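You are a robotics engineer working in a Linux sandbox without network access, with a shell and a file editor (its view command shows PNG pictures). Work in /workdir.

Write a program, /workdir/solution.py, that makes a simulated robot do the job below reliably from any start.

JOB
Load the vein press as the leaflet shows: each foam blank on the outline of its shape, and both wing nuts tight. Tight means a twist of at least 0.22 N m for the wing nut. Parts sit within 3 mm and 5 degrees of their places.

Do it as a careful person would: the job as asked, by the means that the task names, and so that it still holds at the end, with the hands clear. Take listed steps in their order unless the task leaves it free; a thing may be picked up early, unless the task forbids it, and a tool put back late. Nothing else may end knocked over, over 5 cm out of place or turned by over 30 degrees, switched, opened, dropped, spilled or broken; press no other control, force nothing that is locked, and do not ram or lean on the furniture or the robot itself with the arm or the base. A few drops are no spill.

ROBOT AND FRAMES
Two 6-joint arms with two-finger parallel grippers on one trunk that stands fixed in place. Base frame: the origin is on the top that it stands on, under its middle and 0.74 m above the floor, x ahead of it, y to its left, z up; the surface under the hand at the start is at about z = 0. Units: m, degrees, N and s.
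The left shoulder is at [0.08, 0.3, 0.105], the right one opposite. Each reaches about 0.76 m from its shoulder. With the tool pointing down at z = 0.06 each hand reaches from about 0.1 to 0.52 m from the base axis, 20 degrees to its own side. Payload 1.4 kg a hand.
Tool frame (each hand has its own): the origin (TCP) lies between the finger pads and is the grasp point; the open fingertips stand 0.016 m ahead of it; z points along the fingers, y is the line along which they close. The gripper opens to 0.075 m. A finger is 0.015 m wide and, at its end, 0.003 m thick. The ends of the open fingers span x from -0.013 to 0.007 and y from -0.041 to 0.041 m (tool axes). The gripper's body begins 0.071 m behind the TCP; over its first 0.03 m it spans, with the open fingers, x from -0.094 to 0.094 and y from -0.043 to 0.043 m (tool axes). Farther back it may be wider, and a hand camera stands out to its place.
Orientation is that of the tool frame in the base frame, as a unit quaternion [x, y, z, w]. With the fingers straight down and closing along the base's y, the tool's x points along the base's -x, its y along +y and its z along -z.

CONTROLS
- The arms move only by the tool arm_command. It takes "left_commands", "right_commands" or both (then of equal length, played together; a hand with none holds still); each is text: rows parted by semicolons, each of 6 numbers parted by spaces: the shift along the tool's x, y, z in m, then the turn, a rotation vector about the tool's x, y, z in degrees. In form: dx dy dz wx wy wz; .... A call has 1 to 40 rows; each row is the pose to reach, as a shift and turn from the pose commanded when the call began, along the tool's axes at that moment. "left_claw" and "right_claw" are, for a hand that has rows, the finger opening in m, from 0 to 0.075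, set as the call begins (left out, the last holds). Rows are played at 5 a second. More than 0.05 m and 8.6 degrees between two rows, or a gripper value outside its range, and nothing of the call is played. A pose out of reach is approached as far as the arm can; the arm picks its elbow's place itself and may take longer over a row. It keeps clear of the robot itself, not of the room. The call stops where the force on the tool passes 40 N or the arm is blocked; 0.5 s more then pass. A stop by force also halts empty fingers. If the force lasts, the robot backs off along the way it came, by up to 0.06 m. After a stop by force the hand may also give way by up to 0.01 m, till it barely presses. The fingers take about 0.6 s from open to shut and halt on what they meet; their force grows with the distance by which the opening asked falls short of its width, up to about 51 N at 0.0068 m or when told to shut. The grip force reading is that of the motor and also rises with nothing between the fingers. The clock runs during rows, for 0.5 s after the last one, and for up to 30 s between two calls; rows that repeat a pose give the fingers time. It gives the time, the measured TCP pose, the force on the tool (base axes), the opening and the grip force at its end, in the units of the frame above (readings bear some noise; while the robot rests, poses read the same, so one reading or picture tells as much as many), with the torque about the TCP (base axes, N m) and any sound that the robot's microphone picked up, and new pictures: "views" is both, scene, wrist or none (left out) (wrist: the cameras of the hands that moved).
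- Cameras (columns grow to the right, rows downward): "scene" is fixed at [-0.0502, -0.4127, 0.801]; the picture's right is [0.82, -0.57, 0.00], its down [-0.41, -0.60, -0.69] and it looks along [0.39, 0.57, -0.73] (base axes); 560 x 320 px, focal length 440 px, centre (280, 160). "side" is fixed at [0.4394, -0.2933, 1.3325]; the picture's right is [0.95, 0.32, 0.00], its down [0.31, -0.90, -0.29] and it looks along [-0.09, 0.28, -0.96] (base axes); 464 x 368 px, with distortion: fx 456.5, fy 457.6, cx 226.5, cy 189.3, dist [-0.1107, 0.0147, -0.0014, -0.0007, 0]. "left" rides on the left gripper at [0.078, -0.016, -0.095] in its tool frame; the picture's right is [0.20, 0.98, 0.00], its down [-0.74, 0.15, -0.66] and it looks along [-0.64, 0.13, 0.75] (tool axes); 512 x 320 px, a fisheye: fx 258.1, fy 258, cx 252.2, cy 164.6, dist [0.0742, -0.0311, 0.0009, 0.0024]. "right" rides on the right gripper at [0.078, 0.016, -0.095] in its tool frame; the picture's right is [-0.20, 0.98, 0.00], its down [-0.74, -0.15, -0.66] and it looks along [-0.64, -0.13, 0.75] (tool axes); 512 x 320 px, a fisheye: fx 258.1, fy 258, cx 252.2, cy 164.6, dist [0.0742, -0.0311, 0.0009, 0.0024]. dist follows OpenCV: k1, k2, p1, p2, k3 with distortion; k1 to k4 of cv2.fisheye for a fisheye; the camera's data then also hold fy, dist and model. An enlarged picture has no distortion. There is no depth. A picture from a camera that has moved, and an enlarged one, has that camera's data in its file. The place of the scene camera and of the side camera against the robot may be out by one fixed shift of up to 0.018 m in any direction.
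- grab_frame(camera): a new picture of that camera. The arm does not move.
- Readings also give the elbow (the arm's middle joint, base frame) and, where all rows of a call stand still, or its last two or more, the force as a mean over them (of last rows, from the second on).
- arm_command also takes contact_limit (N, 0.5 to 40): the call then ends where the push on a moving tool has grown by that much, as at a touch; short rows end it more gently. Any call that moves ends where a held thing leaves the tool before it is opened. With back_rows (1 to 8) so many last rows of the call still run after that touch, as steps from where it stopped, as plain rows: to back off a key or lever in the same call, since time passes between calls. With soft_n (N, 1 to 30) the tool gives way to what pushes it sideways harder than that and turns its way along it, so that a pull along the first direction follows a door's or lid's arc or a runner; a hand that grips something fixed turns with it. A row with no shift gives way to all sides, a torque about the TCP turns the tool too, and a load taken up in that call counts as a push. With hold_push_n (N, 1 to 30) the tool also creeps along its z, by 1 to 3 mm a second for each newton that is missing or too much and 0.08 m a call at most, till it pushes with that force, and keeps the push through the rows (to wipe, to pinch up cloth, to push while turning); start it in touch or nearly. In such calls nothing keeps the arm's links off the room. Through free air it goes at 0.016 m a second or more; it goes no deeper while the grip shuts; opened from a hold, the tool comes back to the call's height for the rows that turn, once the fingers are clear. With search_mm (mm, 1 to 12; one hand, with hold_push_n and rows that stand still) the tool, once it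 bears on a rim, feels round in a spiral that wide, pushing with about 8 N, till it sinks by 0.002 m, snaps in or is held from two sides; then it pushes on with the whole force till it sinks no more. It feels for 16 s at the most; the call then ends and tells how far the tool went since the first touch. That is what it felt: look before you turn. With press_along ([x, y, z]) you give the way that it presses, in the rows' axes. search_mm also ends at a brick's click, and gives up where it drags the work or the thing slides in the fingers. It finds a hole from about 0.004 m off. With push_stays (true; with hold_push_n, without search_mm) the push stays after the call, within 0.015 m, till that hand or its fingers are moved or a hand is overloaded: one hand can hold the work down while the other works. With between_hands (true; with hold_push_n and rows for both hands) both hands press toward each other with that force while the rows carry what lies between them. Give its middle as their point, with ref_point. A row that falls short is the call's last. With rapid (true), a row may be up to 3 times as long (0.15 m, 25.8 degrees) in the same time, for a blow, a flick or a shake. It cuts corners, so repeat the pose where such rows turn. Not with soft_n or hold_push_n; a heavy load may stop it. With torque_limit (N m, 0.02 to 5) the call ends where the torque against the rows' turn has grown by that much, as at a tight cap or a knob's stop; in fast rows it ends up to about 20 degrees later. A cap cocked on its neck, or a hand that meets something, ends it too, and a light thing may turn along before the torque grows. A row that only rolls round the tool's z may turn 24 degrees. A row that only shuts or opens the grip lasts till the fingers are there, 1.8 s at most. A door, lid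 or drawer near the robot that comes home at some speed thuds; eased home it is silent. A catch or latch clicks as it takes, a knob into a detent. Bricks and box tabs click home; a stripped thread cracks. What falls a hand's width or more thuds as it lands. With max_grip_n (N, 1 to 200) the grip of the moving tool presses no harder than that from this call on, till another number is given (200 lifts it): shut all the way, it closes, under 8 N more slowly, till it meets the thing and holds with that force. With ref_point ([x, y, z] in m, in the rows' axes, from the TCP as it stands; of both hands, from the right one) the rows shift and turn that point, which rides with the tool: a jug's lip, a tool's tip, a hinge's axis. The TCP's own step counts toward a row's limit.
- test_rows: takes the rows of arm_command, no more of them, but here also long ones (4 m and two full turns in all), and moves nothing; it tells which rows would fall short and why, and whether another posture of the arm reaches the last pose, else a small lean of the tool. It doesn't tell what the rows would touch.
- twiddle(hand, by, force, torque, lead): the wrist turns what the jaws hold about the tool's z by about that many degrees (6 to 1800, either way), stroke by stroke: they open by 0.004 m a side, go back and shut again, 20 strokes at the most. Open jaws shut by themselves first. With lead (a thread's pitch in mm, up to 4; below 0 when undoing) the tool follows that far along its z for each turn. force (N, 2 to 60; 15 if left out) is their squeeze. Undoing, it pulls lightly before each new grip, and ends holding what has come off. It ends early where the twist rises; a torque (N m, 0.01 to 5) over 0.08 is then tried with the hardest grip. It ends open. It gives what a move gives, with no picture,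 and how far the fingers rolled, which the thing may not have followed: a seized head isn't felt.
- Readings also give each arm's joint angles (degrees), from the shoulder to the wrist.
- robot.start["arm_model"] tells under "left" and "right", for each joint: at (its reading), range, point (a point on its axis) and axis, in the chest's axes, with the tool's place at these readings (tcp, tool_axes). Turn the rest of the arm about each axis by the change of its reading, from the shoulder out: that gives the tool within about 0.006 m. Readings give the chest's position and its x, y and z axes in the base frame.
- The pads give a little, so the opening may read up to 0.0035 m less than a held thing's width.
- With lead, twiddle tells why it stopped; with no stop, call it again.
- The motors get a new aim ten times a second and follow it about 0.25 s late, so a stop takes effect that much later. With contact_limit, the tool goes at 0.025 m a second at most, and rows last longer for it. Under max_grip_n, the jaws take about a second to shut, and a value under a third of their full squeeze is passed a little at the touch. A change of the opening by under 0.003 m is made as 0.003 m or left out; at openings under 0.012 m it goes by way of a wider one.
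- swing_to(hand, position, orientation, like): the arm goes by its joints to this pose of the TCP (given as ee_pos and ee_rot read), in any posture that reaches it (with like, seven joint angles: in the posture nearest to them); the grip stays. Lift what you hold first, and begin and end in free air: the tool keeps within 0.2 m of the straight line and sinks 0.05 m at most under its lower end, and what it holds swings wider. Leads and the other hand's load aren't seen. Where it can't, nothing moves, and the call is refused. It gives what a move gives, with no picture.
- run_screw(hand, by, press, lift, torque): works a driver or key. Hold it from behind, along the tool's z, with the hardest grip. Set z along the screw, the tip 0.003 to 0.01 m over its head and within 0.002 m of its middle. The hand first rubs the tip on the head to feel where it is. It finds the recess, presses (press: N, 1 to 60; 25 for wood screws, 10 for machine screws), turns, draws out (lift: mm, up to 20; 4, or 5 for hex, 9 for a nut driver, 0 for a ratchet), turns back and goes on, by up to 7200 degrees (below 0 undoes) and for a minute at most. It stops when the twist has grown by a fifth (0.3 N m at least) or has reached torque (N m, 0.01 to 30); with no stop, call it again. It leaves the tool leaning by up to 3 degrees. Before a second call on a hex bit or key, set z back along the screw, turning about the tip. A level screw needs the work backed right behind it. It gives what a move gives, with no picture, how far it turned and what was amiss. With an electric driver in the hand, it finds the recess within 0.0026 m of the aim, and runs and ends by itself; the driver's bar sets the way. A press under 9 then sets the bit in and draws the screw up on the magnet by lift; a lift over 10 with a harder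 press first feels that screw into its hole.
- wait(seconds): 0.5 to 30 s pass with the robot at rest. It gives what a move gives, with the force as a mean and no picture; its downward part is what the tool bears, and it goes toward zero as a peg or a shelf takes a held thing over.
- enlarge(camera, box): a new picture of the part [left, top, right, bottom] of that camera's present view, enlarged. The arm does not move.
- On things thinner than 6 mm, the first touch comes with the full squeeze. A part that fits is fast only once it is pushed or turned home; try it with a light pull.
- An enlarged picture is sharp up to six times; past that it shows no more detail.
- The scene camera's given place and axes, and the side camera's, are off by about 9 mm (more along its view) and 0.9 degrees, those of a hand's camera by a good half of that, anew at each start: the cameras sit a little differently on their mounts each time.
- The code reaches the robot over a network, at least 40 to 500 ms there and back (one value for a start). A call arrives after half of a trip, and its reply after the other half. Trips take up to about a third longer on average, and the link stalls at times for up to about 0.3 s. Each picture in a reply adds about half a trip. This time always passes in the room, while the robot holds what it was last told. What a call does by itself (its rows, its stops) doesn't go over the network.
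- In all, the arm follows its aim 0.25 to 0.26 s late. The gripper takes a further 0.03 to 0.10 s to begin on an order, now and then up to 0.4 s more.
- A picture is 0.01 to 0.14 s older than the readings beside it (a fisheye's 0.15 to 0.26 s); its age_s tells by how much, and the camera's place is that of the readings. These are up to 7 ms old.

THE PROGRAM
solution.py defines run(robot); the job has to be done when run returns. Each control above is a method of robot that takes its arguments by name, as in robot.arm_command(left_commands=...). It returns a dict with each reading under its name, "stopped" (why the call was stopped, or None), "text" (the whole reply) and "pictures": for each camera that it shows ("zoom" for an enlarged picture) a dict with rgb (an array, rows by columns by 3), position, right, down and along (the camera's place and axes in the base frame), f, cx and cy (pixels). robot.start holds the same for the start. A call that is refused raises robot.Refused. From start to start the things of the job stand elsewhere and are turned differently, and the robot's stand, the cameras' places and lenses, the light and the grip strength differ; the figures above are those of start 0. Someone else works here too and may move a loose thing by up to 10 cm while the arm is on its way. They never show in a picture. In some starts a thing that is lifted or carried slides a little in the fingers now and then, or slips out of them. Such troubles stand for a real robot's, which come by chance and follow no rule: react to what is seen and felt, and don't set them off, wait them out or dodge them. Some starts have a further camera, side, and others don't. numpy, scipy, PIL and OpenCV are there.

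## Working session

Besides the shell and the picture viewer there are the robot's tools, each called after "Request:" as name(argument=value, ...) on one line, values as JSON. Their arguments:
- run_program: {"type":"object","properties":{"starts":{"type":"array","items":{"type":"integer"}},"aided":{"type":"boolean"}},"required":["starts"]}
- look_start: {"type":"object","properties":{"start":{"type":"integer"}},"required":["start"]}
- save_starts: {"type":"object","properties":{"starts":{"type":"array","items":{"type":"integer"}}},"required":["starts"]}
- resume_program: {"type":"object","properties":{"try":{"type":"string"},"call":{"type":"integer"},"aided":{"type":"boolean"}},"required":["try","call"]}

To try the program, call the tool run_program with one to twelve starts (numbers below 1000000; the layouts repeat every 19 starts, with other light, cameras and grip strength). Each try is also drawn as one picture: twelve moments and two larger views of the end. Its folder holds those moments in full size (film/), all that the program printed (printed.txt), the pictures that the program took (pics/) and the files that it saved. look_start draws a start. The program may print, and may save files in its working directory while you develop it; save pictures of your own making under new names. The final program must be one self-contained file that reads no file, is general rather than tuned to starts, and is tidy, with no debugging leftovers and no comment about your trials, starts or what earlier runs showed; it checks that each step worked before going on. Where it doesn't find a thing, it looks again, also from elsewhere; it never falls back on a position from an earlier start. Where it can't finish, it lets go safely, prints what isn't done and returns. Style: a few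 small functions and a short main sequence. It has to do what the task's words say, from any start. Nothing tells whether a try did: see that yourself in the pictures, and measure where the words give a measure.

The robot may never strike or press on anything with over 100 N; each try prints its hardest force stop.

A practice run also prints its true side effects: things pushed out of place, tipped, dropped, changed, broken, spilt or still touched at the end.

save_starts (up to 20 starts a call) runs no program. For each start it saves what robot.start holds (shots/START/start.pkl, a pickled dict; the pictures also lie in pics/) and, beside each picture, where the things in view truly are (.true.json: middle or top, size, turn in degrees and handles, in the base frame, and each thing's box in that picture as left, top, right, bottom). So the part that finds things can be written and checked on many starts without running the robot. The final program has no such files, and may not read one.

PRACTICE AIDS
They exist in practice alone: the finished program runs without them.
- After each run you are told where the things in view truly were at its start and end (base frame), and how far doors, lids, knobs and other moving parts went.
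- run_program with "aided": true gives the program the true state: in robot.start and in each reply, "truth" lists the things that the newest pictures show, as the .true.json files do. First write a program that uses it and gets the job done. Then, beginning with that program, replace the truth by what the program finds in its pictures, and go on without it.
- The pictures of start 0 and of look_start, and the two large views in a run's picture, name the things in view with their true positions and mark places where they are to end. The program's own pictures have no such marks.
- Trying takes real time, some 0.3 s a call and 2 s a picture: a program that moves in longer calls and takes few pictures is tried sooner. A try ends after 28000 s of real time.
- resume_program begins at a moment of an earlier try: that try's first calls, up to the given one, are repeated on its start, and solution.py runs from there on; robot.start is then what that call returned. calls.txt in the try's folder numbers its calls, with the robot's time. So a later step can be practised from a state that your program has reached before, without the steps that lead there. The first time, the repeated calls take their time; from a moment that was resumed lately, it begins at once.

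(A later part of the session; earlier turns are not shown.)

```bash
cd /workdir; cat src/g_scene.py
```

```text
# ---------------------------------------------------------------- finding and following the parts

def stencil(shape, T, cell):
    """The shape's footprint in the pose T as a kernel: positive within, negative round it."""
    reach = int(shape.radius / cell) + 6
    x, y = np.mgrid[-reach:reach + 1, -reach:reach + 1] * cell
    level = min(carry(T, shape.corners)[:, 2].max() / 2, 8.5 * MM)
    gap = shape.distance(carry(inv(T), np.c_[x.ravel(), y.ravel(), np.full(x.size, level)])).reshape(x.shape) / cell
    within, around = gap < 0, (gap > 1) & (gap < 4)
    return np.float32(within / within.sum() - around / around.sum()) / 2


def mismatch(T, spread, seen, matrix, vector):
    """Chi squared of a picture's evidence against what was believed."""
    pull = vector + matrix @ twist_of(inv(T) @ seen)
    return pull @ (np.linalg.pinv(matrix, 1e-10) - inv(inv(spread) + matrix)) @ pull


class Scene:
    """The board and the parts on it, as the hands' cameras show them."""

    def __init__(self, robot):
        self.belief = belief = Belief()
        self.arms = [Arm(robot, belief, hand) for hand in ("left", "right")]
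        self.dice = np.random.default_rng(0)
        self.board = Thing(belief, "board", BOARD, TAN)
        self.base = Thing(belief, "press base", BASE, SLATE)
        self.teal, self.blue = Thing(belief, "teal mould", MOULD, TEAL), Thing(belief, "blue mould", MOULD, BLUE)
        self.cream = Thing(belief, "cream mould", PALE_MOULD, CREAM)
        self.leaf, self.petal = Thing(belief, "leaf blank", LEAF, GREEN), Thing(belief, "petal blank", PETAL, RED)
        self.bar = Thing(belief, "clamp bar", BAR, SILVER)
        self.washers = [Thing(belief, "washer", WASHER, BLACK) for _ in POSTS]
        self.nuts = [Thing(belief, "wing nut", NUT, GOLD) for _ in POSTS]
        self.parts = [self.base, self.teal, self.blue, self.cream, self.bar, self.leaf, self.petal,
                      *self.washers, *self.nuts]

    def known(self):
        return [part for part in self.parts if part.local is not None]

    def on_board(self, points, beyond=0.0):
        return (np.abs(carry(inv(self.board.T), points)[..., :2]) < BOARD.corners.max(0)[:2] + beyond).all(-1)

    def ahead(self):
        """A frame on the board's far edge whose x points away from the robot, to where the leaflet stands."""
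        across = self.board.T @ turn("z", -math.copysign(90 * DEG, self.board.T[0, 1]) + math.pi)
        return across @ shift(x=BOARD.corners[:, 1].max())

    def pieces(self, thing):
        """What moves with the thing and shows where it is: for the base, all that has been put on its posts."""
        if thing is not self.base:
            return [(thing.outline or thing.shape, thing.colour, UPRIGHT)]
        return [(PLATE, SLATE, UPRIGHT), (STUDS, STEEL, UPRIGHT)] + [
            (part.shape, part.colour, part.local) for part in self.known()
            if part.parent is thing and part.shape in (*SLABS, WASHER)]

    def hiders(self, arm, thing):
        camera = inv(arm.camera.T)
        hand = [] if thing in arm.fingers else arm.hand_shapes()
        return [(shape, camera @ T, 1.2 * MM) for shape, T in hand] + [
            (part.shape, camera @ part.T, 0.3 * MM) for part in self.known()
            if part is not thing and thing not in arm.fingers and not self.twins(part, thing)
            and (part.parent is not thing or part.shape is NUT)]

    def twins(self, one, other):
        """Whether the two are loose parts that look alike."""
        return one.colour is other.colour and one.parent is not self.base

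    def level(self, points, but=None):
        """The height of what lies under the points: the table, the board, a blank's stand or the press."""
        layers = [(BOARD, self.board.T, BOARD_TOP), (STANDS, self.ahead(), STAND_TOP)]
        if self.base.local is not None and but is not self.base:
            layers += [(BASE, self.base.T, self.base.T[2, 3] + 12 * MM)] + [
                (part.shape, part.T, part.T[2, 3] + 14 * MM) for part in self.known()
                if part.parent is self.base and part.shape in SLABS and part is not but]
        heights = np.zeros(len(points))
        for shape, T, top in layers:
            within = shape.distance(carry(inv(T), np.c_[points[:, :2], np.full(len(points), top - 2 * MM)])) < 0
            heights[within] = np.maximum(heights[within], top)
        return heights

    def lay(self, thing, T):
        """Takes a loose part to rest near the pose T: flat on what is under it, unless it lies across an edge."""
        rest = UPRIGHT if thing.shape is not NUT or T[2, 2] > 0.7 else LYING
        middle = carry(T, thing.shape.middle)
        around = carry(T, thing.shape.corners) - middle
        core, whole = self.level(middle + 0.15 * around, thing), self.level(middle + around, thing)
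        if core.min() < whole.max():
            return thing.put(shift(z=max(0, -(middle + around)[:, 2].min())) @ T, (6, 6, 30), (100, 100, 4))
        if rest is LYING and T[2, 1] < 0:
            T = T @ turn("z", math.pi)
        roll = turn("z", math.atan2(T[2, 0], T[2, 1])) if rest is LYING else np.eye(4)
        flat = T @ inv(rest @ roll)
        flat = shift(*flat[:2, 3], core.min()) @ turn("z", heading(flat))
        thing.put(flat @ rest @ roll, (0.15, 0.15, 30), (100, 100, 0.3))
        if rest is LYING:
            self.belief.spread[thing.slot, thing.slot] += np.diag(np.r_[2 * DEG, 0, 12 * DEG, 0, 0.5 * MM, 0] ** 2)

    def track(self, arm, picture, thing, guess=None, enough=0.6):
        """Corrects the belief by the thing's edges in the picture. Gives how well they fit, None if out of sight."""
        T, J = self.belief.between(arm.camera, thing)
        spread = J @ self.belief.spread @ J.T + 1e-12 * np.eye(6)
        widest = np.diag([3 * DEG] * 3 + [8 * MM] * 3) ** 2
        wider = inv(inv(3 * spread + np.diag([0.3 * DEG] * 3 + [0.6 * MM] * 3) ** 2) + inv(widest))
        fit = fit_shape(picture, self.pieces(thing), T if guess is None else guess, wider, self.hiders(arm, thing))
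        if fit is None:
            return None
        if self.holes(arm, picture, thing, fit[0]) < 0:
            return 0.0
        if fit[3] > enough:
            if mismatch(T, spread, *fit[:3]) > 40:
                self.belief.spread[thing.slot, thing.slot] += np.diag(twist_of(inv(T) @ fit[0]) ** 2)
            self.belief.absorb(arm.camera, thing, *fit[:3])
            if thing.shape in KEYED and thing.parent is None and len(self.pieces(thing)) < 3:
                self.orient(arm, picture, thing)
        return fit[3]

    def mark(self, arm, picture, thing, T, x, y):
        """How much a spot on a slab's top differs from what lies round it; None if it is out of sight."""
        points = carry(T, prism(np.r_[ring(1.5, 4, x, y), ring(7.5, 12, x, y)], 12.5 if thing is self.base else 14.5) * MM)
        if not picture.shows(points).all() or any(shape.hides(inv(place)[:3, 3], carry(inv(place), points), grow).any()
                                                  for shape, place, grow in self.hiders(arm, thing)):
            return None
        rgb = picture.at(picture.project(points)[None])[0]
        return norm(np.log(rgb[:4].mean(0) + 4) - np.log(np.median(rgb[4:], 0) + 4))

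    def holes(self, arm, picture, thing, T):
        """For a loose slab at T from the camera: how many of its post holes show, or -1 if one is missing."""
        if thing.shape not in SLABS or thing.parent is self.base:
            return 1
        marks = [mark for mark in (self.mark(arm, picture, thing, T, x, 0) for x in POSTS) if mark is not None]
        return len(marks) if min(marks, default=1) > 0.15 else -1

    def orient(self, arm, picture, thing):
        """Turns a mould or the base end for end if its key shows at the other end."""
        marks = [self.mark(arm, picture, thing, inv(arm.camera.T) @ thing.T, *sign * np.array(KEY)) for sign in (1, -1)]
        here, there = [0.3 if mark is None else min(mark, 0.6) for mark in marks]
        thing.keyed += here - there
        if thing.keyed < 0:
            signs = np.array([-1, -1, 1] * 2)
            self.belief.spread[thing.slot] *= signs[:, None]
            self.belief.spread[:, thing.slot] *= signs
            thing.local, thing.keyed = thing.local @ turn("z", math.pi), -thing.keyed

    def colour_map(self, shots, thing, points):
        """For points in the room: up to 1 where the pictures show the thing's colour, -1 where not, 0 where unseen."""
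        total, count = np.zeros((2, len(points)), np.float32)
        for arm, reply, picture in shots:
            arm.read(reply)
            local = carry(inv(arm.camera.T), points)
            seen = picture.shows(local) & (norm(local, axis=1) < 2.2 * arm.camera.T[2, 3])
            for shape, T in arm.hand_shapes():
                seen[seen] = ~shape.hides(carry(inv(T), arm.camera.T[:3, 3]), carry(inv(T), points[seen]), 2 * MM)
            rgb = picture.at(picture.project(local).reshape(200, -1, 2)).reshape(-1, 3)
            total += seen * (2 * picture.likeness(rgb, thing.colour) - 1)
            count += seen
        return total / np.maximum(count, 1)

    def candidates(self, shots, thing, raised=0.0, most=3):
        """Poses at which the thing's footprint suits the colours on the table, the best first."""
        cell = max(1.5 * MM, thing.shape.radius / 25)
        x, y = np.meshgrid(np.arange(0.05, 0.62, cell), np.arange(200 * int(1.3 / cell / 200 + 1)) * cell - 0.55,
                           indexing="ij")
        points = np.c_[x.ravel(), y.ravel(), np.zeros(x.size)]
        if thing is not self.board:
            points[:, 2] = BOARD_TOP if thing.shape.radius > 0.08 else self.level(points, thing)
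        colours = self.colour_map(shots, thing, points + [0, 0, min(thing.shape.corners[:, 2].max(), 12 * MM) + raised])
        if thing is not self.board:
            colours *= self.on_board(points, 0.17) & (carry(inv(self.ahead()), points)[:, 0] < 0.015)
        colours, scores, poses = colours.reshape(x.shape), [], []
        for rest in (LYING, UPRIGHT) if thing.shape is NUT else (UPRIGHT,):
            for angle in np.arange(0, 360, 360 if thing.shape is WASHER else 20 if thing.shape is NUT else 8) * DEG:
                poses.append(turn("z", angle) @ rest)
                scores.append(cv2.filter2D(colours, -1, stencil(thing.shape, poses[-1], cell),
                                           borderType=cv2.BORDER_CONSTANT).ravel())
        best, free, found = np.argmax(scores, 0), np.max(scores, 0), []
        for twin in self.known():
            if twin is not thing and twin.colour is thing.colour:
                free[norm(points[:, :2] - carry(twin.T, twin.shape.middle)[:2], axis=1) < 0.015] = 0
        while free.max() > 0.35 and len(found) < most:
            at = free.argmax()
            found.append(shift(*points[at]) @ poses[best[at]])
            free[norm((points - points[at])[:, :2], axis=1) < thing.shape.radius] = 0
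        return found

    def spot(self, shot, thing):
        """Searches a picture for a loose part. Tells whether it is there."""
        arm, _, picture = shot
        fits, camera = [], inv(arm.camera.T)
        for T in self.candidates([shot], thing):
            yaws = range(0, 360, 45) if thing.shape is NUT else (0, 180) if thing.shape in BLANKS else (0,)
            for yaw in yaws:
                middle = shift(*carry(T, thing.shape.middle))
                guess = camera @ middle @ turn("z", yaw * DEG) @ inv(middle) @ T
                fits.append(self.fit(arm, picture, thing, guess, (3, 3, 6), 6, whole=True))
        quality, seen = max(fits, key=lambda fit: fit[0], default=(0, None))
        if quality < 0.6:
            return False
        if thing.local is not None and thing.shape in (BASE, *SLABS):
            T, J = self.belief.between(arm.camera, thing)
            seen = seen @ turn("z", math.pi * (seen[:3, 0] @ T[:3, 0] < 0))
            off = twist_of(inv(T) @ seen)
            if off @ inv(J @ self.belief.spread @ J.T + np.diag([2 * DEG] * 3 + [3 * MM] * 3) ** 2) @ off < 16:
                return (self.track(arm, picture, thing, seen) or 0) > 0.6
        self.lay(thing, arm.camera.T @ seen)
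        thing.keyed = 0
        if (self.track(arm, picture, thing, seen) or 0) <= 0.6:
            thing.local = None
        return thing.local is not None

    def spot_press(self, shot):
        """Searches a picture for the press by the colour of its top, taking it to have turned the shorter way."""
        arm, _, picture = shot
        top = max([self.base] + [part for part in self.known() if part.parent is self.base and part.shape in SLABS
                                 and part is not self.bar], key=lambda part: part.T[2, 3])
        guesses = [self.base.T] + [T @ turn("z", math.pi * (T[:3, 0] @ self.base.T[:3, 0] < 0))
                                   for T in self.candidates([shot], top, top.T[2, 3] - BOARD_TOP)]
        fits = [self.fit(arm, picture, self.base, inv(arm.camera.T) @ T, (1, 1, 4), 5) for T in guesses]
        quality, seen = max(fits, key=lambda fit: fit[0])
        if quality > 0.6:
            self.lay(self.base, arm.camera.T @ seen)
        return quality > 0.6 and (self.track(arm, picture, self.base, seen) or 0) > 0.6

    def fit(self, arm, picture, thing, guess, degrees, mm, whole=False):
        """How well the thing fits the picture near a guess, and where; the belief stays as it is."""
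        spread = np.diag(np.r_[np.broadcast_to(degrees, 3) * DEG, [mm * MM] * 3] ** 2)
        fit = fit_shape(picture, self.pieces(thing), guess, spread, self.hiders(arm, thing))
        if fit is None or self.holes(arm, picture, thing, fit[0]) < whole:
            return 0.0, guess
        return fit[3] * (self.share_seen(arm, picture, thing, fit[0]) if whole else 1), fit[0]

    def share_seen(self, arm, picture, thing, T):
        """How much of the thing's outline the picture shows, with the thing at T from the camera."""
        eye, edges = inv(T)[:3, 3], thing.shape.edges
        front = np.einsum("nkj,nj->nk", edges[:, 2:], eye - edges[:, 0]) > 0
        whole = edges[front[:, 0] != front[:, 1]]
        whole = whole[~thing.shape.hides(eye, whole[:, 0], -0.1 * MM)]
        shown, outline = visible_edges(picture, thing.shape, T, self.hiders(arm, thing))
        return norm(shown[outline, 1], axis=1).sum() / norm(whole[:, 1], axis=1).sum()

    def take_stock(self, shots):
        """Finds the board and the parts in pictures from afar, and with them the arms' errors."""
        for parts in ([self.base], [self.board, *self.parts[1:]]):
            boards = self.candidates(shots, self.board, most=1)
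            if not boards:
                raise Trouble("the board is not in sight")
            self.board.put(boards[0], (0.1, 0.1, 4), (20, 20, 0.3))
            for part, shot in itertools.product(parts, shots):
                self.review(shot, [part])

    def review(self, shot, parts):
        arm, reply, picture = shot
        arm.read(reply)
        for part in parts:
            if part is self.board or part.local is not None and self.unsure(arm, part) < 10 * MM:
                self.track(arm, picture, part)
            else:
                self.spot(shot, part)
        for one, other in itertools.permutations(self.known(), 2):
            if self.twins(other, one) and one.local is not None and other.local is not None and other.parent is None:
                if norm(carry(one.T, one.shape.middle) - carry(other.T, other.shape.middle)) < 10 * MM:
                    other.local = None

    def unsure(self, arm, thing):
        J = self.belief.between(arm.camera, thing)[1][3:]
        return math.sqrt(np.trace(J @ self.belief.spread @ J.T))
```

```bash
cd /workdir; cat src/h_move.py src/i_hold.py
```

```text
# ---------------------------------------------------------------- getting about

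def gap(one, T, other, place):
    """How far two shapes are apart, at the least."""
    T = inv(place) @ T
    apart = other.distance(carry(T, [one.middle]))[0] - one.radius
    if apart > 30 * MM:
        return apart
    return min(other.distance(carry(T, one.cloud)).min(), one.distance(carry(inv(T), other.cloud)).min())


def clear(shapes, T, obstacles, margin):
    return all(gap(shape, T @ at, *obstacle) > margin for shape, at in shapes for obstacle in obstacles)


def hand(opening):
    return [(FINGERS[0], shift(y=opening / 2)), (FINGERS[1], shift(y=-opening / 2)), (PALM, UPRIGHT), (WRIST, UPRIGHT)]


def ground(scene):
    """What the fingertips may touch: the table, the board and what has been put on the posts."""
    return [(TABLE, UPRIGHT), (BOARD, scene.board.T), (BASE, scene.base.T)] + [
        (part.shape, part.T) for part in scene.known() if part.parent is scene.base]


def clutter(scene, but=None):
    """What has to be given a berth."""
    return [(MAST, UPRIGHT), (BACKDROP, scene.ahead()), (STANDS, scene.ahead())] + [
        (part.shape, part.T) for part in scene.known() if part.parent is None and part not in (but, scene.base)]


def obstacles(scene):
    if scene.base.local is None:
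        return [(MAST, UPRIGHT), (UNSEEN, UPRIGHT)]
    return ground(scene) + clutter(scene)


def load(scene, arm):
    return [(part.shape, part.local) for part in scene.known() if part.parent is arm]


def parked(arm):
    side = arm.chain.side
    return arm.chain.solve(shift(0.26, side * 0.38, 0.2) @ turn("z", side * 25 * DEG) @ DOWN @ turn("y", -25 * DEG))


def search(free, here, goal, scatter):
    """Joint angles that lead from here to the goal by free legs: two random trees are grown until they meet."""
    trees = [[here]], [[goal]]
    for count in range(1200):
        grown, other = trees[count % 2], trees[1 - count % 2]
        aim = scatter(grown[0][0], count)
        path = min(grown, key=lambda path: norm(path[-1] - aim))
        if free(path[-1], aim):
            grown.append(path + [aim])
            link = min(other, key=lambda path: norm(path[-1] - aim))
            if free(aim, link[-1]):
                return (grown[-1] + link[::-1])[::-1 if count % 2 else 1][1:]
    raise Trouble("no free way")


def drive(scene, arm, goal, opening=None):
    """Takes the arm to these joint angles, over the top of whatever is in the way."""
    if arm.adrift:
        arm.swing(arm.q + arm.offsets)
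    here, others = arm.q + arm.offsets, obstacles(scene)
    shapes = hand(max(arm.opening, opening or 0)) + load(scene, arm)
    low, high = (arm.chain.range + arm.offsets[:, None] + [3 * DEG, -3 * DEG]).T
    room = [min(gap(shape, arm.chain.tool(q) @ at, *other) for shape, at in shapes for other in others) for q in (here, goal)]
    if room[1] < 2 * MM:
        raise Trouble("no room for the hand")

    def margin(q):
        return min(25 * MM, *(np.minimum(room, 12 * MM) - 2 * MM + 0.04 * norm([q - here, q - goal], axis=1)))

    def free(first, last):
        return all(clear(shapes, arm.chain.tool(q), others, margin(q)) for q in arm.between(first, last, 15 * MM)[::-1])

    def scatter(q, count):
        lift = np.array([0, -0.7, -0.5, 0.3, 0, 0]) * (4, 8, 13, 18)[count // 2 % 4] * min(1 + count / 100, 3)
        return np.clip(q + (lift + scene.dice.normal(0, min(count / 8, norm(lift) / 2), 6)) * DEG, low, high)

    aims = arm.route([goal] if free(here, goal) else search(free, here, goal, scatter), 45 * MM)
    arm.play(aims + aims[-1:] * 2, claw=opening)


def travel(scene, arm, T, opening=None):
    """Takes the tool to the pose T, with the other arm out of the way."""
    goal = arm.joints_for(T, 2 * DEG)
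    if goal is None:
        raise Trouble("out of reach")
    for other in scene.arms:
        if other is not arm:
            park(scene, other)
    drive(scene, arm, goal, opening)


def park(scene, arm):
    if norm(arm.q + arm.offsets - parked(arm)) > 15 * DEG:
        drive(scene, arm, parked(arm))


def retreat(scene, arm):
    """Lifts the hand till it is clear of everything, or as far as it goes."""
    shapes, others, T = hand(arm.opening) + load(scene, arm), obstacles(scene), arm.T
    for _ in range(12):
        if clear(shapes, T, others, 12 * MM) or arm.joints_for(shift(z=10 * MM) @ T, 1.6 * DEG) is None:
            break
        T = shift(z=10 * MM) @ T
    if T[2, 3] > arm.T[2, 3]:
        arm.slide(T, shake=0)


def vantage(scene, arm, point, distance):
    """A tool pose from which the camera looks steeply down on the point, or None."""
    mount, others, options = inv(arm.camera.local), obstacles(scene), []
    for yaw, pitch, roll in scene.dice.uniform((-180, -35, -35), (180, 35, 35), (1000, 3)) * DEG:
        sight = shift(*point) @ turn("z", yaw) @ DOWN @ turn("x", pitch) @ turn("y", roll)
        T = sight @ shift(z=-distance * scene.dice.uniform(0.9, 1.1)) @ turn("x", -19 * DEG) @ mount
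        if arm.joints_for(T, 7 * DEG) is not None and T[1, 3] * arm.chain.side > -0.12:
            options.append((math.hypot(pitch, roll) + scene.dice.uniform(0, 15 * DEG), T))
    options.sort(key=lambda option: option[0])
    return next((T for _, T in options if clear(hand(0.075) + load(scene, arm), T, others, 30 * MM)), None)


def glance(scene, arm, point, distance, opening=None):
    """Takes a wide picture of the point from a good place. Gives it as a shot, or None if there is no such place."""
    T = vantage(scene, arm, point, distance)
    if T is None:
        return None
    travel(scene, arm, T, opening)
    return arm, arm.reply, arm.shoot()


def measure_fingers(scene, arm):
    """Finds how the camera sits on the hand, from the fingers at two openings."""
    for opening in (0.075, 0.045):
        arm.grip(opening)
        picture = arm.shoot(carry(arm.T, [0, 0, 0]), 0.055)
        for thing in arm.fingers:
            scene.track(arm, picture, thing)


def survey(scene):
    """Looks the table over with both hands."""
    shots = []
    for arm in scene.arms:
        arm.swing(parked(arm))
    for arm, ys in zip(scene.arms[::-1], ((-0.25, -0.13, -0.01, 0.11), (0.0, 0.11, 0.22, 0.33, 0.44))):
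        for count, y in enumerate(ys):
            shots.append(glance(scene, arm, (0.29 + 0.08 * (count % 2), y, 0), 0.35, 0.0))
            if count == 1:
                measure_fingers(scene, arm)
    replies = [arm.reply for arm in scene.arms]
    scene.take_stock([shot for shot in shots if shot])
    for arm, reply in zip(scene.arms, replies):
        arm.read(reply)


def views(scene, near, distance=0.32):
    """Shots from one place after another: first of the point, if there is one, then of the whole table."""
    places = carry(scene.ahead(), [(x, y, 0) for x in (-0.07, -0.3) for y in (0, 0.15, -0.15, 0.3, -0.3)])
    for point in ([] if near is None else 2 * [near * [1, 1, 0]]) + 2 * list(places):
        for arm in scene.arms if point[1] > -0.03 else scene.arms[::-1]:
            with suppress(Trouble):
                shot = glance(scene, arm, point, distance, None if load(scene, arm) else 0.0)
                if shot:
                    yield shot
                    break


def find(scene, part):
    """Looks for a part whose place is not known, beginning where it was last seen."""
    for shot in views(scene, part.last) if part.local is None else ():
        scene.review(shot, [other for other in scene.parts if other.local is None])
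        if part.local is not None:
            break
    if part.local is None:
        raise Trouble("the %s is not to be found" % part.name)


def find_press(scene, arm):
    """Looks for the press, with all that is on it, after it was not found in its place."""
    for shot in views(scene, scene.base.T[:3, 3]):
        if scene.spot_press(shot):
            return
    raise Trouble("the press is not to be found")


def look(scene, arm, thing, wide=True, also=()):
    """Measures the thing anew from where the hand is, and others in the same pictures. Tells whether it was there."""
    fits, long = [], thing.shape.radius > 0.08
    if wide:
        fits.append(scene.track(arm, arm.shoot(), thing))
        for other in [scene.board] + scene.known():
            if other.parent is None and other is not thing:
                scene.track(arm, arm.wide, other)
    for x in POSTS if long else (0,):
        point = carry(thing.T, [x * MM, 0, (70 * MM if thing is scene.base else thing.shape.middle[2])])
        if arm.wide.shows(carry(inv(arm.camera.T), [point]), -110)[0]:
            picture = arm.shoot(point, 0.045 if long else thing.shape.radius + 8 * MM)
            fits.append(scene.track(arm, picture, thing))
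            for other in also:
                scene.track(arm, picture, other)
    fits = [fit for fit in fits if fit is not None]
    return bool(fits) and np.median(fits) > 0.45 and max(fits) > 0.6


# ---------------------------------------------------------------- how to take a part, and where to

SLACK = 16 * MM
Hold = namedtuple("Hold", "cost arm tool width rest slack", defaults=[SLACK])
Goal = namedtuple("Goal", "anchor local")

PAD = np.array([1.5, 0, 12]) * MM
SLAB_GRIP = (0, 15, -15, 30, -30), (3,), (0,), (0, -10, 10, -20, 20, -30, -40)
BLANK_GRIP = (-2.5, 0), (0, 12, -12, 24, -24), (0, -10, 10, -20, 20, -30)
GRIPS = {  # the width, then choices of the place along the part, the fingertips' height, the hand's turn and its lean
    MOULD: (56, *SLAB_GRIP), PALE_MOULD: (56, *SLAB_GRIP), BAR: (32, *SLAB_GRIP),
    LEAF: (44, (-7,), *BLANK_GRIP), PETAL: (48, (14,), *BLANK_GRIP),
    WASHER: (22, (0,), (2,), range(0, 180, 20), (0, -15, 15, -30)),
    NUT: (17, (0,), (3,), (0,), (-15, -25, -5))}


def pinch(lean):
    """The tool with its pads on the origin, leaning by that many degrees, the camera's side up."""
    return DOWN @ turn("y", lean * DEG) @ shift(*-PAD)


def opening_for(width, slack=SLACK):
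    return min(width + slack, 0.075)


def by_cost(holds):
    return sorted(holds, key=lambda hold: hold.cost - 0.2 * hold.arm.chain.side)


def upright_holds(scene, part):
    width, *choices = GRIPS[part.shape]
    holds = []
    for x, height, yaw, lean, flip in itertools.product(*choices, (0, 180)):
        tips = carry(pinch(lean), FINGERS[0].corners)[:, 2].min()
        tool = shift(x * MM, 0, height * MM - tips) @ turn("z", (yaw + flip) * DEG) @ pinch(lean)
        cost = abs(lean - choices[3][0]) / 10 + abs(x - choices[0][0]) / 15 + height - choices[1][0] + abs(yaw) / 10 * (part.shape in BLANKS)
        holds += [Hold(cost, arm, tool, width * MM, shift(z=max(0, -height * MM))) for arm in scene.arms]
    return by_cost(holds)


def stance(part, kept=0.0):
    """The pose that holds refer to: the part's own, but for a lying nut with only that share of its roll."""
    T = part.T
    if T[2, 2] > 0.7:
        return T
    roll = math.atan2(T[2, 0], T[2, 1])
    return T @ turn("z", kept * math.sin(roll) * math.copysign(1, T[2, 1]) - roll)


def grounded(shape, T, level):
    return shift(z=level - carry(T, shape.corners)[:, 2].min()) @ T


def wing_holds(scene, leans):
    """Holds on the wing tips of a lying nut, each with the pose, as upright as may be, in which it can set it down."""
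    holds = []
    for lean in leans:
        tool = turn("z", math.copysign(90 * DEG, lean)) @ pinch(lean)
        tip = min(carry(tool, FINGERS[0].corners), key=lambda corner: corner[1])
        tool = shift(0, -8.5 * MM - tip[1], 19 * MM - tip[2]) @ tool
        tilt = abs(lean - np.clip(lean, -51, 38))
        holds += [Hold(tilt / 6, arm, tool, 43 * MM, grounded(NUT, turn("x", tilt * DEG), 0)) for arm in scene.arms]
    return by_cost(holds)


def carrying_holds(scene):
    """Holds that move a lying nut as it lies: on both ends of its hub, or from above on its wing tips."""
    ends = [Hold(abs(lean + 15) / 15, arm, shift(0, 4.5 * MM, 6.5 * MM) @ turn("x", -90 * DEG) @ turn("z", yaw * DEG)
                 @ pinch(lean), 13 * MM, None) for arm, yaw, lean in itertools.product(scene.arms, (0, 180), (-15, 0, -30, 15, 30, -42))]
    return [hold._replace(rest=LYING) for hold in by_cost(ends) + wing_holds(scene, (90, -90, 75, -75))]


def headroom(scene, goal):
    """How far above its place the part has to start: over the posts, or a little way up."""
    if goal.anchor is scene.board:
        return HOVER
    return POST_TOP - (inv(scene.base.T) @ goal.anchor.T @ goal.local)[2, 3] + 20 * MM


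def can(scene, part, T, hold, rise=HOVER, slack=SLACK):
    """Whether the hand can have the part at T in this hold, and above it."""
    tool, shapes = T @ hold.tool, hand(opening_for(hold.width, slack))
    if any(hold.arm.joints_for(shift(z=z) @ tool, 4 * DEG) is None for z in (0, rise)):
        return False
    below = [(shape, at) for shape, at in ground(scene) if shape is not part.shape or norm(at - part.T) > 0]
    around = clutter(scene, part)
    return (clear(shapes[:2] + hand(hold.width)[:2], tool, below, -0.7 * MM)
            and clear(shapes[:2], tool, around, min(2.5 * MM, slack / 4))
            and clear(shapes[2:], tool, below + [(part.shape, T)], 7 * MM)
            and clear(shapes[2:], tool, around, min(14 * MM, slack + 2 * MM)))


def possible(scene, part, holds):
    """Those holds in which the part can be taken where it lies; in a tight spot the fingers open less."""
    for slack in (SLACK, 9 * MM, 5 * MM):
        found = [hold._replace(slack=slack) for hold in holds if can(scene, part, stance(part), hold, HOVER, slack)]
        if found:
            return found
    return []


def can_end(scene, part, goal, hold):
    """Whether the hand can put the part at its goal in this hold, and give a nut its first turn there."""
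    place = goal.anchor.T @ goal.local @ hold.rest
    turns = np.linspace(0, -FIRST_TURN, 8) if part.shape is NUT else ()
    return (all(hold.arm.joints_for(place @ turn("z", angle) @ hold.tool, 6 * DEG) is not None for angle in turns)
            and can(scene, part, place, hold, headroom(scene, goal)))


def free_places(scene, part):
    """Bare places on the board, the roomiest and nearest to the robot's middle first."""
    ahead, others, places = scene.ahead(), clutter(scene, part) + ground(scene)[2:], []
    for x, y in itertools.product(np.arange(-0.27, -0.03, 0.02), np.arange(-0.29, 0.3, 0.02)):
        point = carry(ahead, [(x, y, BOARD_TOP + 4 * MM)])
        room = min(shape.distance(carry(inv(T), point))[0] for shape, T in others)
        if room > 0.03:
            places.append((norm(point[0, :2] - [0.26, 0]) - 2 * min(room, 0.06), point[0]))
    for _, point in sorted(places, key=lambda place: place[0]):
        for yaw in range(0, 360, 30):
            T = shift(*point[:2], BOARD_TOP) @ turn("z", yaw * DEG)
            if scene.on_board(carry(T, part.shape.corners), -8 * MM).all() and clear([(part.shape, UPRIGHT)], T, others, 12 * MM):
                yield T


def relay(scene, part, firsts, lasts):
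    """One of the first holds, and a bare place to go to with it where the part then allows one of the last, if any."""
    for place in free_places(scene, part) if firsts and lasts != [] else ():
        first = next((hold for hold in firsts[:20] if can(scene, part, place @ hold.rest, hold)), None)
        if first and (lasts is None or any(can(scene, part, settled(place @ first.rest), hold) for hold in lasts[:60])):
            return first, Goal(scene.board, inv(scene.board.T) @ place @ first.rest)
    return None


def settled(T):
    """The pose in which a part comes to rest that is let go on the board at T."""
    return T if T[2, 2] < 0.7 else shift(*T[:2, 3], BOARD_TOP) @ turn("z", heading(T))


def plan(scene, part, goals):
    """A hold on the part and where to take it: to one of the goals, or to a place where it can be taken better."""
    here = lambda holds: possible(scene, part, holds)
    holds = upright_holds(scene, part)
    lasts = [hold for hold in holds if any(can_end(scene, part, goal, hold) for goal in goals)]
    if part.T[2, 2] < 0.7:
        righting = wing_holds(scene, (48, 54, 60, -60, -66, -72))
        firsts = here(righting)
        way = (relay(scene, part, firsts, lasts) or relay(scene, part, firsts, holds) or
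               relay(scene, part, here(carrying_holds(scene)), righting))
    else:
        way = next(((hold, goal) for hold in here(lasts) for goal in goals if can_end(scene, part, goal, hold)),
                   None) or relay(scene, part, here(holds), lasts)
    if way is None:
        raise Trouble("no way to take the " + part.name)
    return way


def as_held(scene, part, hold, goal):
    """The goal; on the board, it is made to suit how the part truly sits in the planned hold."""
    if goal.anchor is not scene.board:
        return goal
    return Goal(scene.board, grounded(part.shape, goal.local @ hold.tool @ part.local, BOARD_TOP))


def replan(scene, part, goals):
    """Where to take a part as it now sits in the hand: to one of the goals, or else to any bare place."""
    arm, tool = part.parent, inv(part.local)
    tips = min(carry(tool @ at, shape.corners)[:, 2].min() for shape, at in hand(arm.opening)[:2])
    hold = Hold(0, arm, tool, arm.opening, shift(z=max(0, -tips)))
    way = next(((hold, goal) for goal in goals if can_end(scene, part, goal, hold)), None)
    if way is None:
        rests = [grounded(NUT, turn("x", tilt * DEG), 0) for tilt in (0, 15, 25)] if part.shape is NUT else []
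        lying = [shift(z=MM) @ LYING @ turn("z", heading(tool @ turn("y", 90 * DEG)) - 90 * DEG)] * (part.shape is NUT)
        way = relay(scene, part, [hold._replace(rest=rest) for rest in [hold.rest, *rests, *lying]], None)
    if way is None:
        raise Trouble("no place for the " + part.name)
    return as_held(scene, part, *way)
```

```bash
cd /workdir; cat src/j_job.py src/k_nuts.py src/l_main.py
```

```text
# ---------------------------------------------------------------- taking and placing

def lose(part, why):
    part.last, part.local, part.parent, part.outline = carry(part.T, part.shape.middle), None, None, None
    raise Trouble("the %s %s" % (part.name, why))


def confirm(scene, arm, part, wide=True):
    """Measures a part that the hand has come to; searches the picture for it if it has been moved."""
    if not look(scene, arm, part, wide):
        if part is scene.base:
            find_press(scene, arm)
            raise Trouble("the press has been moved")
        lose(part, "is not where it was")


def study(scene, part):
    """Measures a loose part anew from two places close by."""
    scene.lay(part, part.T)
    for arm, _, _ in itertools.islice(views(scene, part.T[:3, 3], 0.22), 2):
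        confirm(scene, arm, part)


def refit_held(scene, part):
    """Searches a picture for a part that has slid or swung in the fingers."""
    arm, held, fits = part.parent, part.local, []
    picture = arm.shoot()
    for swing, x, z in itertools.product((0, 12, -12, 25, -25), (0, 7, -7), (0, 7)):
        slid = shift(*PAD + [x * MM, 0, z * MM]) @ turn("y", swing * DEG) @ shift(*-PAD)
        fits.append(scene.fit(arm, picture, part, inv(arm.camera.local) @ slid @ held, 4, 3))
    quality, seen = max(fits, key=lambda fit: fit[0])
    part.put(arm.camera.T @ seen, 4, 3, arm)
    if quality > 0.5 and look(scene, arm, part, False):
        return True
    part.put(arm.T @ held, 4, 3, arm)
    return False


def check_held(scene, part, also=()):
    """Measures how the part sits in the fingers. Tells whether it shows there; it is lost if they can shut."""
    arm = part.parent
    if arm.opening > 8 * MM:
        if part.shape in BLANKS:
            part.outline = part.shape.squashed(part.local[1, :3], arm.opening)
        part.loosen(1.5, 1.5)
        if look(scene, arm, part, False, also) or refit_held(scene, part):
            return True
        arm.grip(0.0, arm.force)
    if arm.opening < 8 * MM:
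        lose(part, "is not in the hand")
    return False


def pick(scene, part, hold):
    arm, expected = hold.arm, stance(part)
    above = lambda rise: shift(z=rise) @ stance(part, 0.3) @ hold.tool
    travel(scene, arm, above(HOVER), opening_for(hold.width, hold.slack))
    scene.lay(part, part.T)
    confirm(scene, arm, part)
    if part.shape is WASHER:
        part.local = part.local @ turn("z", heading(expected) - heading(part.T))
    off = twist_of(inv(expected) @ stance(part))
    if norm(off[:3]) > 8 * DEG or norm(off[3:]) > 8 * MM:
        raise Trouble("the %s needs another hold" % part.name)
    arm.settle(above(17 * MM), hold.slack / 5)
    confirm(scene, arm, part, False)
    arm.settle(above(4 * MM), 1 * MM, shake=0.8)
    arm.slide(above(0), shake=0.7)
    if arm.T[2, 3] - above(0)[2, 3] > 5 * MM:
        raise Trouble("the fingers do not get round the " + part.name)
    lifted, upright = above(HOVER), part.T[2, 2] > 0.7
    part.put(part.T, 2, 2, arm)
    if part.shape in BLANKS:
        arm.grip(np.ptp(carry(inv(hold.tool), part.shape.corners)[:, 1]) - 4 * MM, 6)
    else:
        arm.grip(0.0, 200 if upright else 18)
    say("gripped", arm.opening, arm.reply[arm.hand + "_grasp_force"], twist_of(inv(lifted) @ shift(z=HOVER) @ arm.T) / UNITS)
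    arm.slide(lifted, shake=0)
    check_held(scene, part)


def let_go(scene, part, goal, rise):
    arm = part.parent
    arm.grip(opening_for(arm.opening))
    part.outline = None
    if goal.anchor is scene.board:
        part.put(settled(part.T), (1, 1, 5), (4, 4, 1))
    elif part.shape in BLANKS:
        part.put(goal.anchor.T @ goal.local, (0.3, 0.3, 4), (3, 3, 0.3), scene.base)
    else:
        part.put(goal.anchor.T @ goal.local, (0.1, 0.1, 0.3), (0.4, 0.4, 0.1), scene.base)
    arm.slide(shift(z=rise) @ arm.T, 15 * MM, shake=0)


def sight(scene, part, goal):
    """Measures the held part and what it is to go on, from one place."""
    if goal.anchor is scene.board:
        check_held(scene, part)
        return
    look(scene, part.parent, goal.anchor, False)
    if not check_held(scene, part, [goal.anchor]):
        raise Trouble("the %s does not show in the fingers" % part.name)


def target(part, goal, rise=0.0):
    """The tool's pose that holds the part so far above its goal, or the fingertips if they reach lower."""
    place = goal.anchor.T @ goal.local
    tool = place @ inv(part.local)
    tips = min(carry(tool @ at, shape.corners)[:, 2].min() for shape, at in hand(part.parent.opening)[:2])
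    return shift(z=rise + max(0, carry(place, part.shape.corners)[:, 2].min() - tips)) @ tool


def approach(scene, part, goal, rise):
    """Brings the part over its goal; a slab goes to one side, where it leaves the posts in view."""
    arm, over = part.parent, target(part, goal, rise)
    asides = (0.05, -0.08) if goal.anchor is scene.base and part.shape in SLABS else ()
    start = next((T for T in (over @ shift(y=y * arm.chain.side) for y in asides) if arm.joints_for(T) is not None
                  and clear(hand(arm.opening) + load(scene, arm), T, obstacles(scene), 8 * MM)), over)
    travel(scene, arm, start)
    arm.settle(start, 3 * MM)
    if goal.anchor is scene.board:
        look(scene, arm, part)
    else:
        scene.base.loosen((0, 0, 0.2), (0.3, 0.3, 0))
        confirm(scene, arm, scene.base)
        check_held(scene, part, [goal.anchor])


def misplaced(part, goal):
    """How far the part is from its goal, seen from above; a turn counts by how far it moves the part's ends."""
    off = twist_of(inv(goal.anchor.T @ goal.local) @ part.T)
    return max(norm(off[3:5]), abs(off[2]) * part.shape.radius * 0.8)


def set_down(scene, part, goal):
    """Puts the part on the board, or a blank on its mould, where it is measured before it is let go."""
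    arm, rise = part.parent, headroom(scene, goal)
    approach(scene, part, goal, rise)
    arm.settle(target(part, goal, 10 * MM), 1.5 * MM)
    sight(scene, part, goal)
    for _ in range(4):
        arm.settle(target(part, goal, 2.5 * MM), 0.7 * MM, shake=0.8)
        arm.slide(target(part, goal), shake=0.5)
        if goal.anchor is scene.board:
            break
        sight(scene, part, goal)
        report(scene, part, goal)
        if misplaced(part, goal) < 0.9 * MM:
            break
    let_go(scene, part, goal, rise)


def line_up(scene, part, goal):
    """Holds the part just over the posts. Gives the height from which it came."""
    arm, rise = part.parent, headroom(scene, goal)
    approach(scene, part, goal, rise)
    arm.settle(target(part, goal, rise - 10 * MM), 1 * MM)
    sight(scene, part, goal)
    arm.settle(target(part, goal, rise - 16 * MM), 0.5 * MM)
    report(scene, part, goal)
    return rise


def sinks(scene, part, goal, height, aside=(0, 0)):
    """Lowers the part to that height over its goal, and tells whether it got there."""
    arm = part.parent
    arm.slide(shift(*aside) @ target(part, goal, height), shake=0.7)
    say("down", round(height * 1e3), np.array(aside) / MM, twist_of(inv(target(part, goal, height)) @ arm.T) / UNITS, arm.reply[arm.hand + "_ft_force"])
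    return arm.T[2, 3] - target(part, goal, max(height, 0))[2, 3] < 4 * MM


def thread(scene, part, goal):
    """Feels for the posts with the part, and lowers it over them a little at a time."""
    rise = line_up(scene, part, goal)
    heights = [*np.arange(rise - 28 * MM, 4 * MM, -14 * MM), -1 * MM]
    asides = np.r_[[(0, 0)], ring(2 * MM, 6), ring(3.5 * MM, 9)]
    if not any(sinks(scene, part, goal, heights[0], aside) for aside in asides):
        raise Trouble("the %s does not find the posts" % part.name)
    felt = np.diag([0, 0, (part.shape in SLABS) / (0.4 * DEG), 1 / (0.5 * MM), 1 / (0.5 * MM), 0]) ** 2
    scene.belief.absorb(scene.base, part, shift(z=heights[0]) @ goal.local, felt, np.zeros(6))
    if not all(sinks(scene, part, goal, height) for height in heights[1:]):
        raise Trouble("the %s does not go down" % part.name)
    report(scene, part, goal)
    let_go(scene, part, goal, rise)


def check_placed(scene, arm, part, goal):
    """Looks at the part that was let go, from elsewhere if need be. Tells whether it sits at its goal."""
    for retry in range(3):
        if retry:
            glance(scene, arm, part.T[:3, 3], 0.24)
        if look(scene, arm, part):
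            break
    else:
        lose(part, "is not where it was put")
    if part.shape in BLANKS and goal.anchor is not scene.board:
        look(scene, arm, goal.anchor, False)
    say("placed", twist_of(inv(goal.anchor.T @ goal.local) @ part.T) / UNITS)
    return goal.anchor is not scene.board and (part.shape not in BLANKS or misplaced(part, goal) < 2 * MM)


def put(scene, part, goal):
    arm = part.parent
    if goal.anchor is not scene.base:
        set_down(scene, part, goal)
    elif part.shape is NUT:
        start_nut(scene, part, goal)
    else:
        thread(scene, part, goal)
    return check_placed(scene, arm, part, goal)


def put_aside(scene, part):
    set_down(scene, part, replan(scene, part, []))


def recover(scene, trouble):
    """Gets the hands into free air after a step that failed."""
    say("TROUBLE", trouble)
    dump(scene, "trouble%d" % scene.arms[0].robot.n)
    for arm in scene.arms:
        with suppress(Trouble):
            retreat(scene, arm)
    for part in scene.parts:
        with suppress(Trouble):
            if part.parent in scene.arms:
                check_held(scene, part)


def bring(scene, part, goals):
    """Gets the part to one of the goals, taking it anew as often as that needs."""
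    mishaps = 0
    for _ in range(16):
        find(scene, part)
        try:
            if part.parent not in scene.arms:
                if mishaps:
                    study(scene, part)
                hold, goal = plan(scene, part, goals)
                say("plan", part.name, hold.arm.hand, hold.cost, twist_of(hold.tool) / UNITS, goal.anchor.name)
                pick(scene, part, hold)
                mishaps = 0
                goal = as_held(scene, part, hold, goal)
            else:
                goal = replan(scene, part, goals if mishaps < 3 else [])
            if put(scene, part, goal):
                return dump(scene, "%s%d" % (part.name.split()[0], scene.parts.index(part)))
        except Trouble as trouble:
            mishaps += 1
            recover(scene, trouble)
    raise Trouble("the %s could not be placed" % part.name)


# ---------------------------------------------------------------- the wing nuts

def go_round(arm, centre, tool, first, last, step=7, **options):
    """Takes the tool round the upright through the centre, from one angle to another."""
    angles = np.linspace(first, last, int(abs(last - first) / (step * DEG)) + 2)[1:]
    corners = [arm.joints_for(centre @ turn("z", angle) @ tool, 0) for angle in angles]
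    if any(q is None for q in corners):
        raise Trouble("out of reach")
    aims = arm.route(corners)
    arm.play(aims + aims[-1:], **options)


def start_nut(scene, nut, goal):
    """Presses the nut lightly on its post and turns it, till a light pull shows that the thread has caught."""
    arm = nut.parent
    line_up(scene, nut, goal)
    arm.slide(target(nut, goal, -4 * MM), shake=0.7)
    report(scene, nut, goal)
    centre, tool = scene.base.T @ goal.local, inv(nut.local)
    with suppress(Stiff):
        go_round(arm, shift(z=-4 * MM) @ centre, tool, 0, -FIRST_TURN, torque_limit=1.5 * SNUG)
    pressed = arm.T
    arm.slide(shift(z=7 * MM) @ pressed, shake=0.6)
    say("pull", (arm.T[2, 3] - pressed[2, 3]) / MM, (inv(centre) @ pressed @ nut.local)[:3, 3] / MM)
    if arm.T[2, 3] - pressed[2, 3] > 3 * MM:
        raise Trouble("the wing nut has not caught")
    arm.slide(pressed, shake=0)
    turned = heading(inv(centre) @ nut.T)
    arm.grip(WINGS_CLEAR)
    nut.put(centre @ shift(z=turned / math.tau * PITCH) @ turn("z", turned), (0.3, 0.3, 5), 0.3, scene.base)


def turning_hold(scene, nut):
    """The hold in which a hand can turn the nut farthest on its post, and the angles between which it can."""
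    centre, spans = scene.base.T @ shift(*nut.local[:3, 3]), []
    for hold in upright_holds(scene, nut):
        wide = hold._replace(width=43 * MM)
        free = 2 * "".join("-+"[can(scene, nut, centre @ turn("z", angle * DEG), wide, 0)] for angle in range(0, 360, 5))
        span = max(free.split("-"), key=len)
        spans.append((len(span), hold, free.index(span) * 5 * DEG))
        if len(span) > 41:
            break
    length, hold, low = max(spans, key=lambda span: span[0])
    if length < 37:
        raise Trouble("no hand can turn the wing nut")
    spare = (length - 37) * 5 * DEG
    return hold, low + spare / 4, low + spare * 3 / 4 + math.pi


def twist(arm):
    return arm.reply[arm.hand + "_ft_torque"][2]


def wind(arm, centre, tool, first, last, brisk):
    """Turns the gripped nut: briskly while it runs free, then by steps too small to raise the twist much over TWIST."""
    turned = lambda: (heading(inv(centre) @ arm.T @ inv(tool)) - first + 1.5 * math.pi) % math.tau - 1.5 * math.pi
    with suppress(Stiff):
        if brisk:
            go_round(arm, centre, tool, first, last, torque_limit=SNUG)
            return turned()
    angle = first + turned()
    while angle > last and twist(arm) < TWIST:
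        step = min(4 * DEG, (TWIST + 0.15 - twist(arm)) / WRIST_STIFFNESS)
        go_round(arm, centre, tool, angle, angle - step)
        angle -= step
    return turned()


def stroke(scene, nut, hold, first, last):
    """Grips the nut's hub, turns it and lets go. Tells whether it was tight."""
    arm, place = hold.arm, shift(*nut.local[:3, 3])
    arm.slide(scene.base.T @ place @ turn("z", first) @ hold.tool, shake=0.7)
    arm.grip(0.0)
    try:
        if abs(arm.opening - 16 * MM) > 3 * MM:
            raise Trouble("the fingers have missed the wing nut")
        turned = wind(arm, scene.base.T @ place, hold.tool, first, last, place[2, 3] > SEAT + 0.5 * MM)
        nut.local = place @ shift(z=turned / math.tau * PITCH) @ turn("z", first + turned)
        say("stroke", round(turned / DEG), nut.local[2, 3] / MM, arm.reply[arm.hand + "_ft_torque"])
        return twist(arm) >= TWIST
    finally:
        arm.grip(WINGS_CLEAR)


def screw(scene, nut, down_to):
    """Turns the nut by half turns till it is down to that height, or tight on its washer."""
    hold, low, high = turning_hold(scene, nut)
    arm, angle = hold.arm, high - (high - heading(nut.local)) % math.pi
    tool = scene.base.T @ shift(*nut.local[:3, 3]) @ turn("z", angle) @ hold.tool
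    rise = next(z for z in (0.04, 0.03, 0.02, 0.01, 0) if z == 0 or arm.joints_for(shift(z=z) @ tool) is not None)
    travel(scene, arm, shift(z=rise) @ tool, WINGS_CLEAR)
    for count in range(24):
        left = (nut.local[2, 3] - down_to) / PITCH * math.tau
        if left < 20 * DEG:
            return
        if count % 2 == 0 or nut.local[2, 3] < SEAT + 0.5 * MM:
            sight_nut(scene, arm, nut, count == 0)
        first = high - (high - heading(nut.local)) % math.pi
        go_round(arm, scene.base.T @ shift(*nut.local[:3, 3]), hold.tool, angle, first)
        angle = max(low, first - left, first - math.pi)
        if stroke(scene, nut, hold, first, angle):
            if nut.local[2, 3] < SEAT + 1.5 * MM:
                return
            raise Trouble("the wing nut is stuck above its washer")
    raise Trouble("the wing nut does not get tight")


def sight_nut(scene, arm, nut, wide):
    """Measures the press and how the nut stands on it; the fingers may have slid round its hub."""
    scene.base.loosen((0, 0, 0.2), (0.3, 0.3, 0))
    confirm(scene, arm, scene.base, wide)
    picture = arm.shoot(carry(nut.T, nut.shape.middle), 0.032)
    guesses = [inv(arm.camera.T) @ nut.T @ turn("z", yaw * DEG) for yaw in (0, 20, 40, -20, 70, 110, 140)]
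    _, seen = max((scene.fit(arm, picture, nut, guess, (1, 1, 6), 1) for guess in guesses), key=lambda fit: fit[0])
    nut.loosen((0, 0, 25), (0.1, 0.1, 0.3))
    if (scene.track(arm, picture, nut, seen) or 0) <= 0.6:
        raise Trouble("the wing nut does not show on its post")


# ---------------------------------------------------------------- the job

def on_posts(scene, height, xs=(0,), yaws=(0,)):
    return [Goal(scene.base, shift(x * MM, 0, height * MM) @ turn("z", yaw * DEG)) for x in xs for yaw in yaws]


def free_posts(scene, kind):
    return [x for x in POSTS if not any(part.parent is scene.base and part.local[0, 3] * x > 0 for part in kind)]


def insist(scene, step, *arguments):
    """Does a step, beginning it anew if it fails."""
    for retries in (4, 3, 2, 1, 0):
        try:
            return step(scene, *arguments)
        except Trouble as trouble:
            recover(scene, trouble)
            if not retries:
                raise


def find_all(scene):
    if scene.base.local is None:
        survey(scene)
    find(scene, scene.base)
    for part in scene.parts:
        with suppress(Trouble):
            find(scene, part)


def stack(scene):
    bring(scene, scene.teal, on_posts(scene, 14))
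    bring(scene, scene.leaf, [Goal(scene.teal, shift(z=14 * MM))])
    bring(scene, scene.cream, on_posts(scene, 31))
    bring(scene, scene.petal, [Goal(scene.cream, shift(z=14 * MM))])
    bring(scene, scene.blue, on_posts(scene, 48))
    bring(scene, scene.bar, on_posts(scene, 62, yaws=(0, 180)))
    for washer in scene.washers:
        bring(scene, washer, on_posts(scene, 76, free_posts(scene, scene.washers), range(0, 360, 20)))


def clamp(scene):
    """Runs both nuts down before either is tightened, so that the bar stays level."""
    for nut in scene.nuts:
        bring(scene, nut, on_posts(scene, 92.3, free_posts(scene, scene.nuts), range(0, 360, 10)))
        insist(scene, screw, nut, SEAT + 0.5 * MM)
        dump(scene, "down%d" % scene.nuts.index(nut))
    for nut in (scene.nuts[1], *scene.nuts):
        insist(scene, screw, nut, 0)


def leave(scene):
    """Puts down what a hand still holds, and takes both hands away."""
    for part in scene.parts:
        with suppress(Trouble):
            if part.parent in scene.arms:
                insist(scene, put_aside, part)
    for arm in scene.arms:
        with suppress(Trouble):
            retreat(scene, arm)
            insist(scene, park, arm)


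def run(robot):
    scene = Scene(robot)
    try:
        insist(scene, find_all)
        stock(scene)
        dump(scene, "survey")
        stack(scene)
        clamp(scene)
        print("The press is loaded and both wing nuts are tight.")
    except Trouble as trouble:
        missing = [part.name for part in scene.parts[1:] if part.parent is not scene.base]
        print("Not done: %s. The wing nuts are not tight. Not on the press: %s." % (trouble, ", ".join(missing) or "nothing"))
    leave(scene)
```

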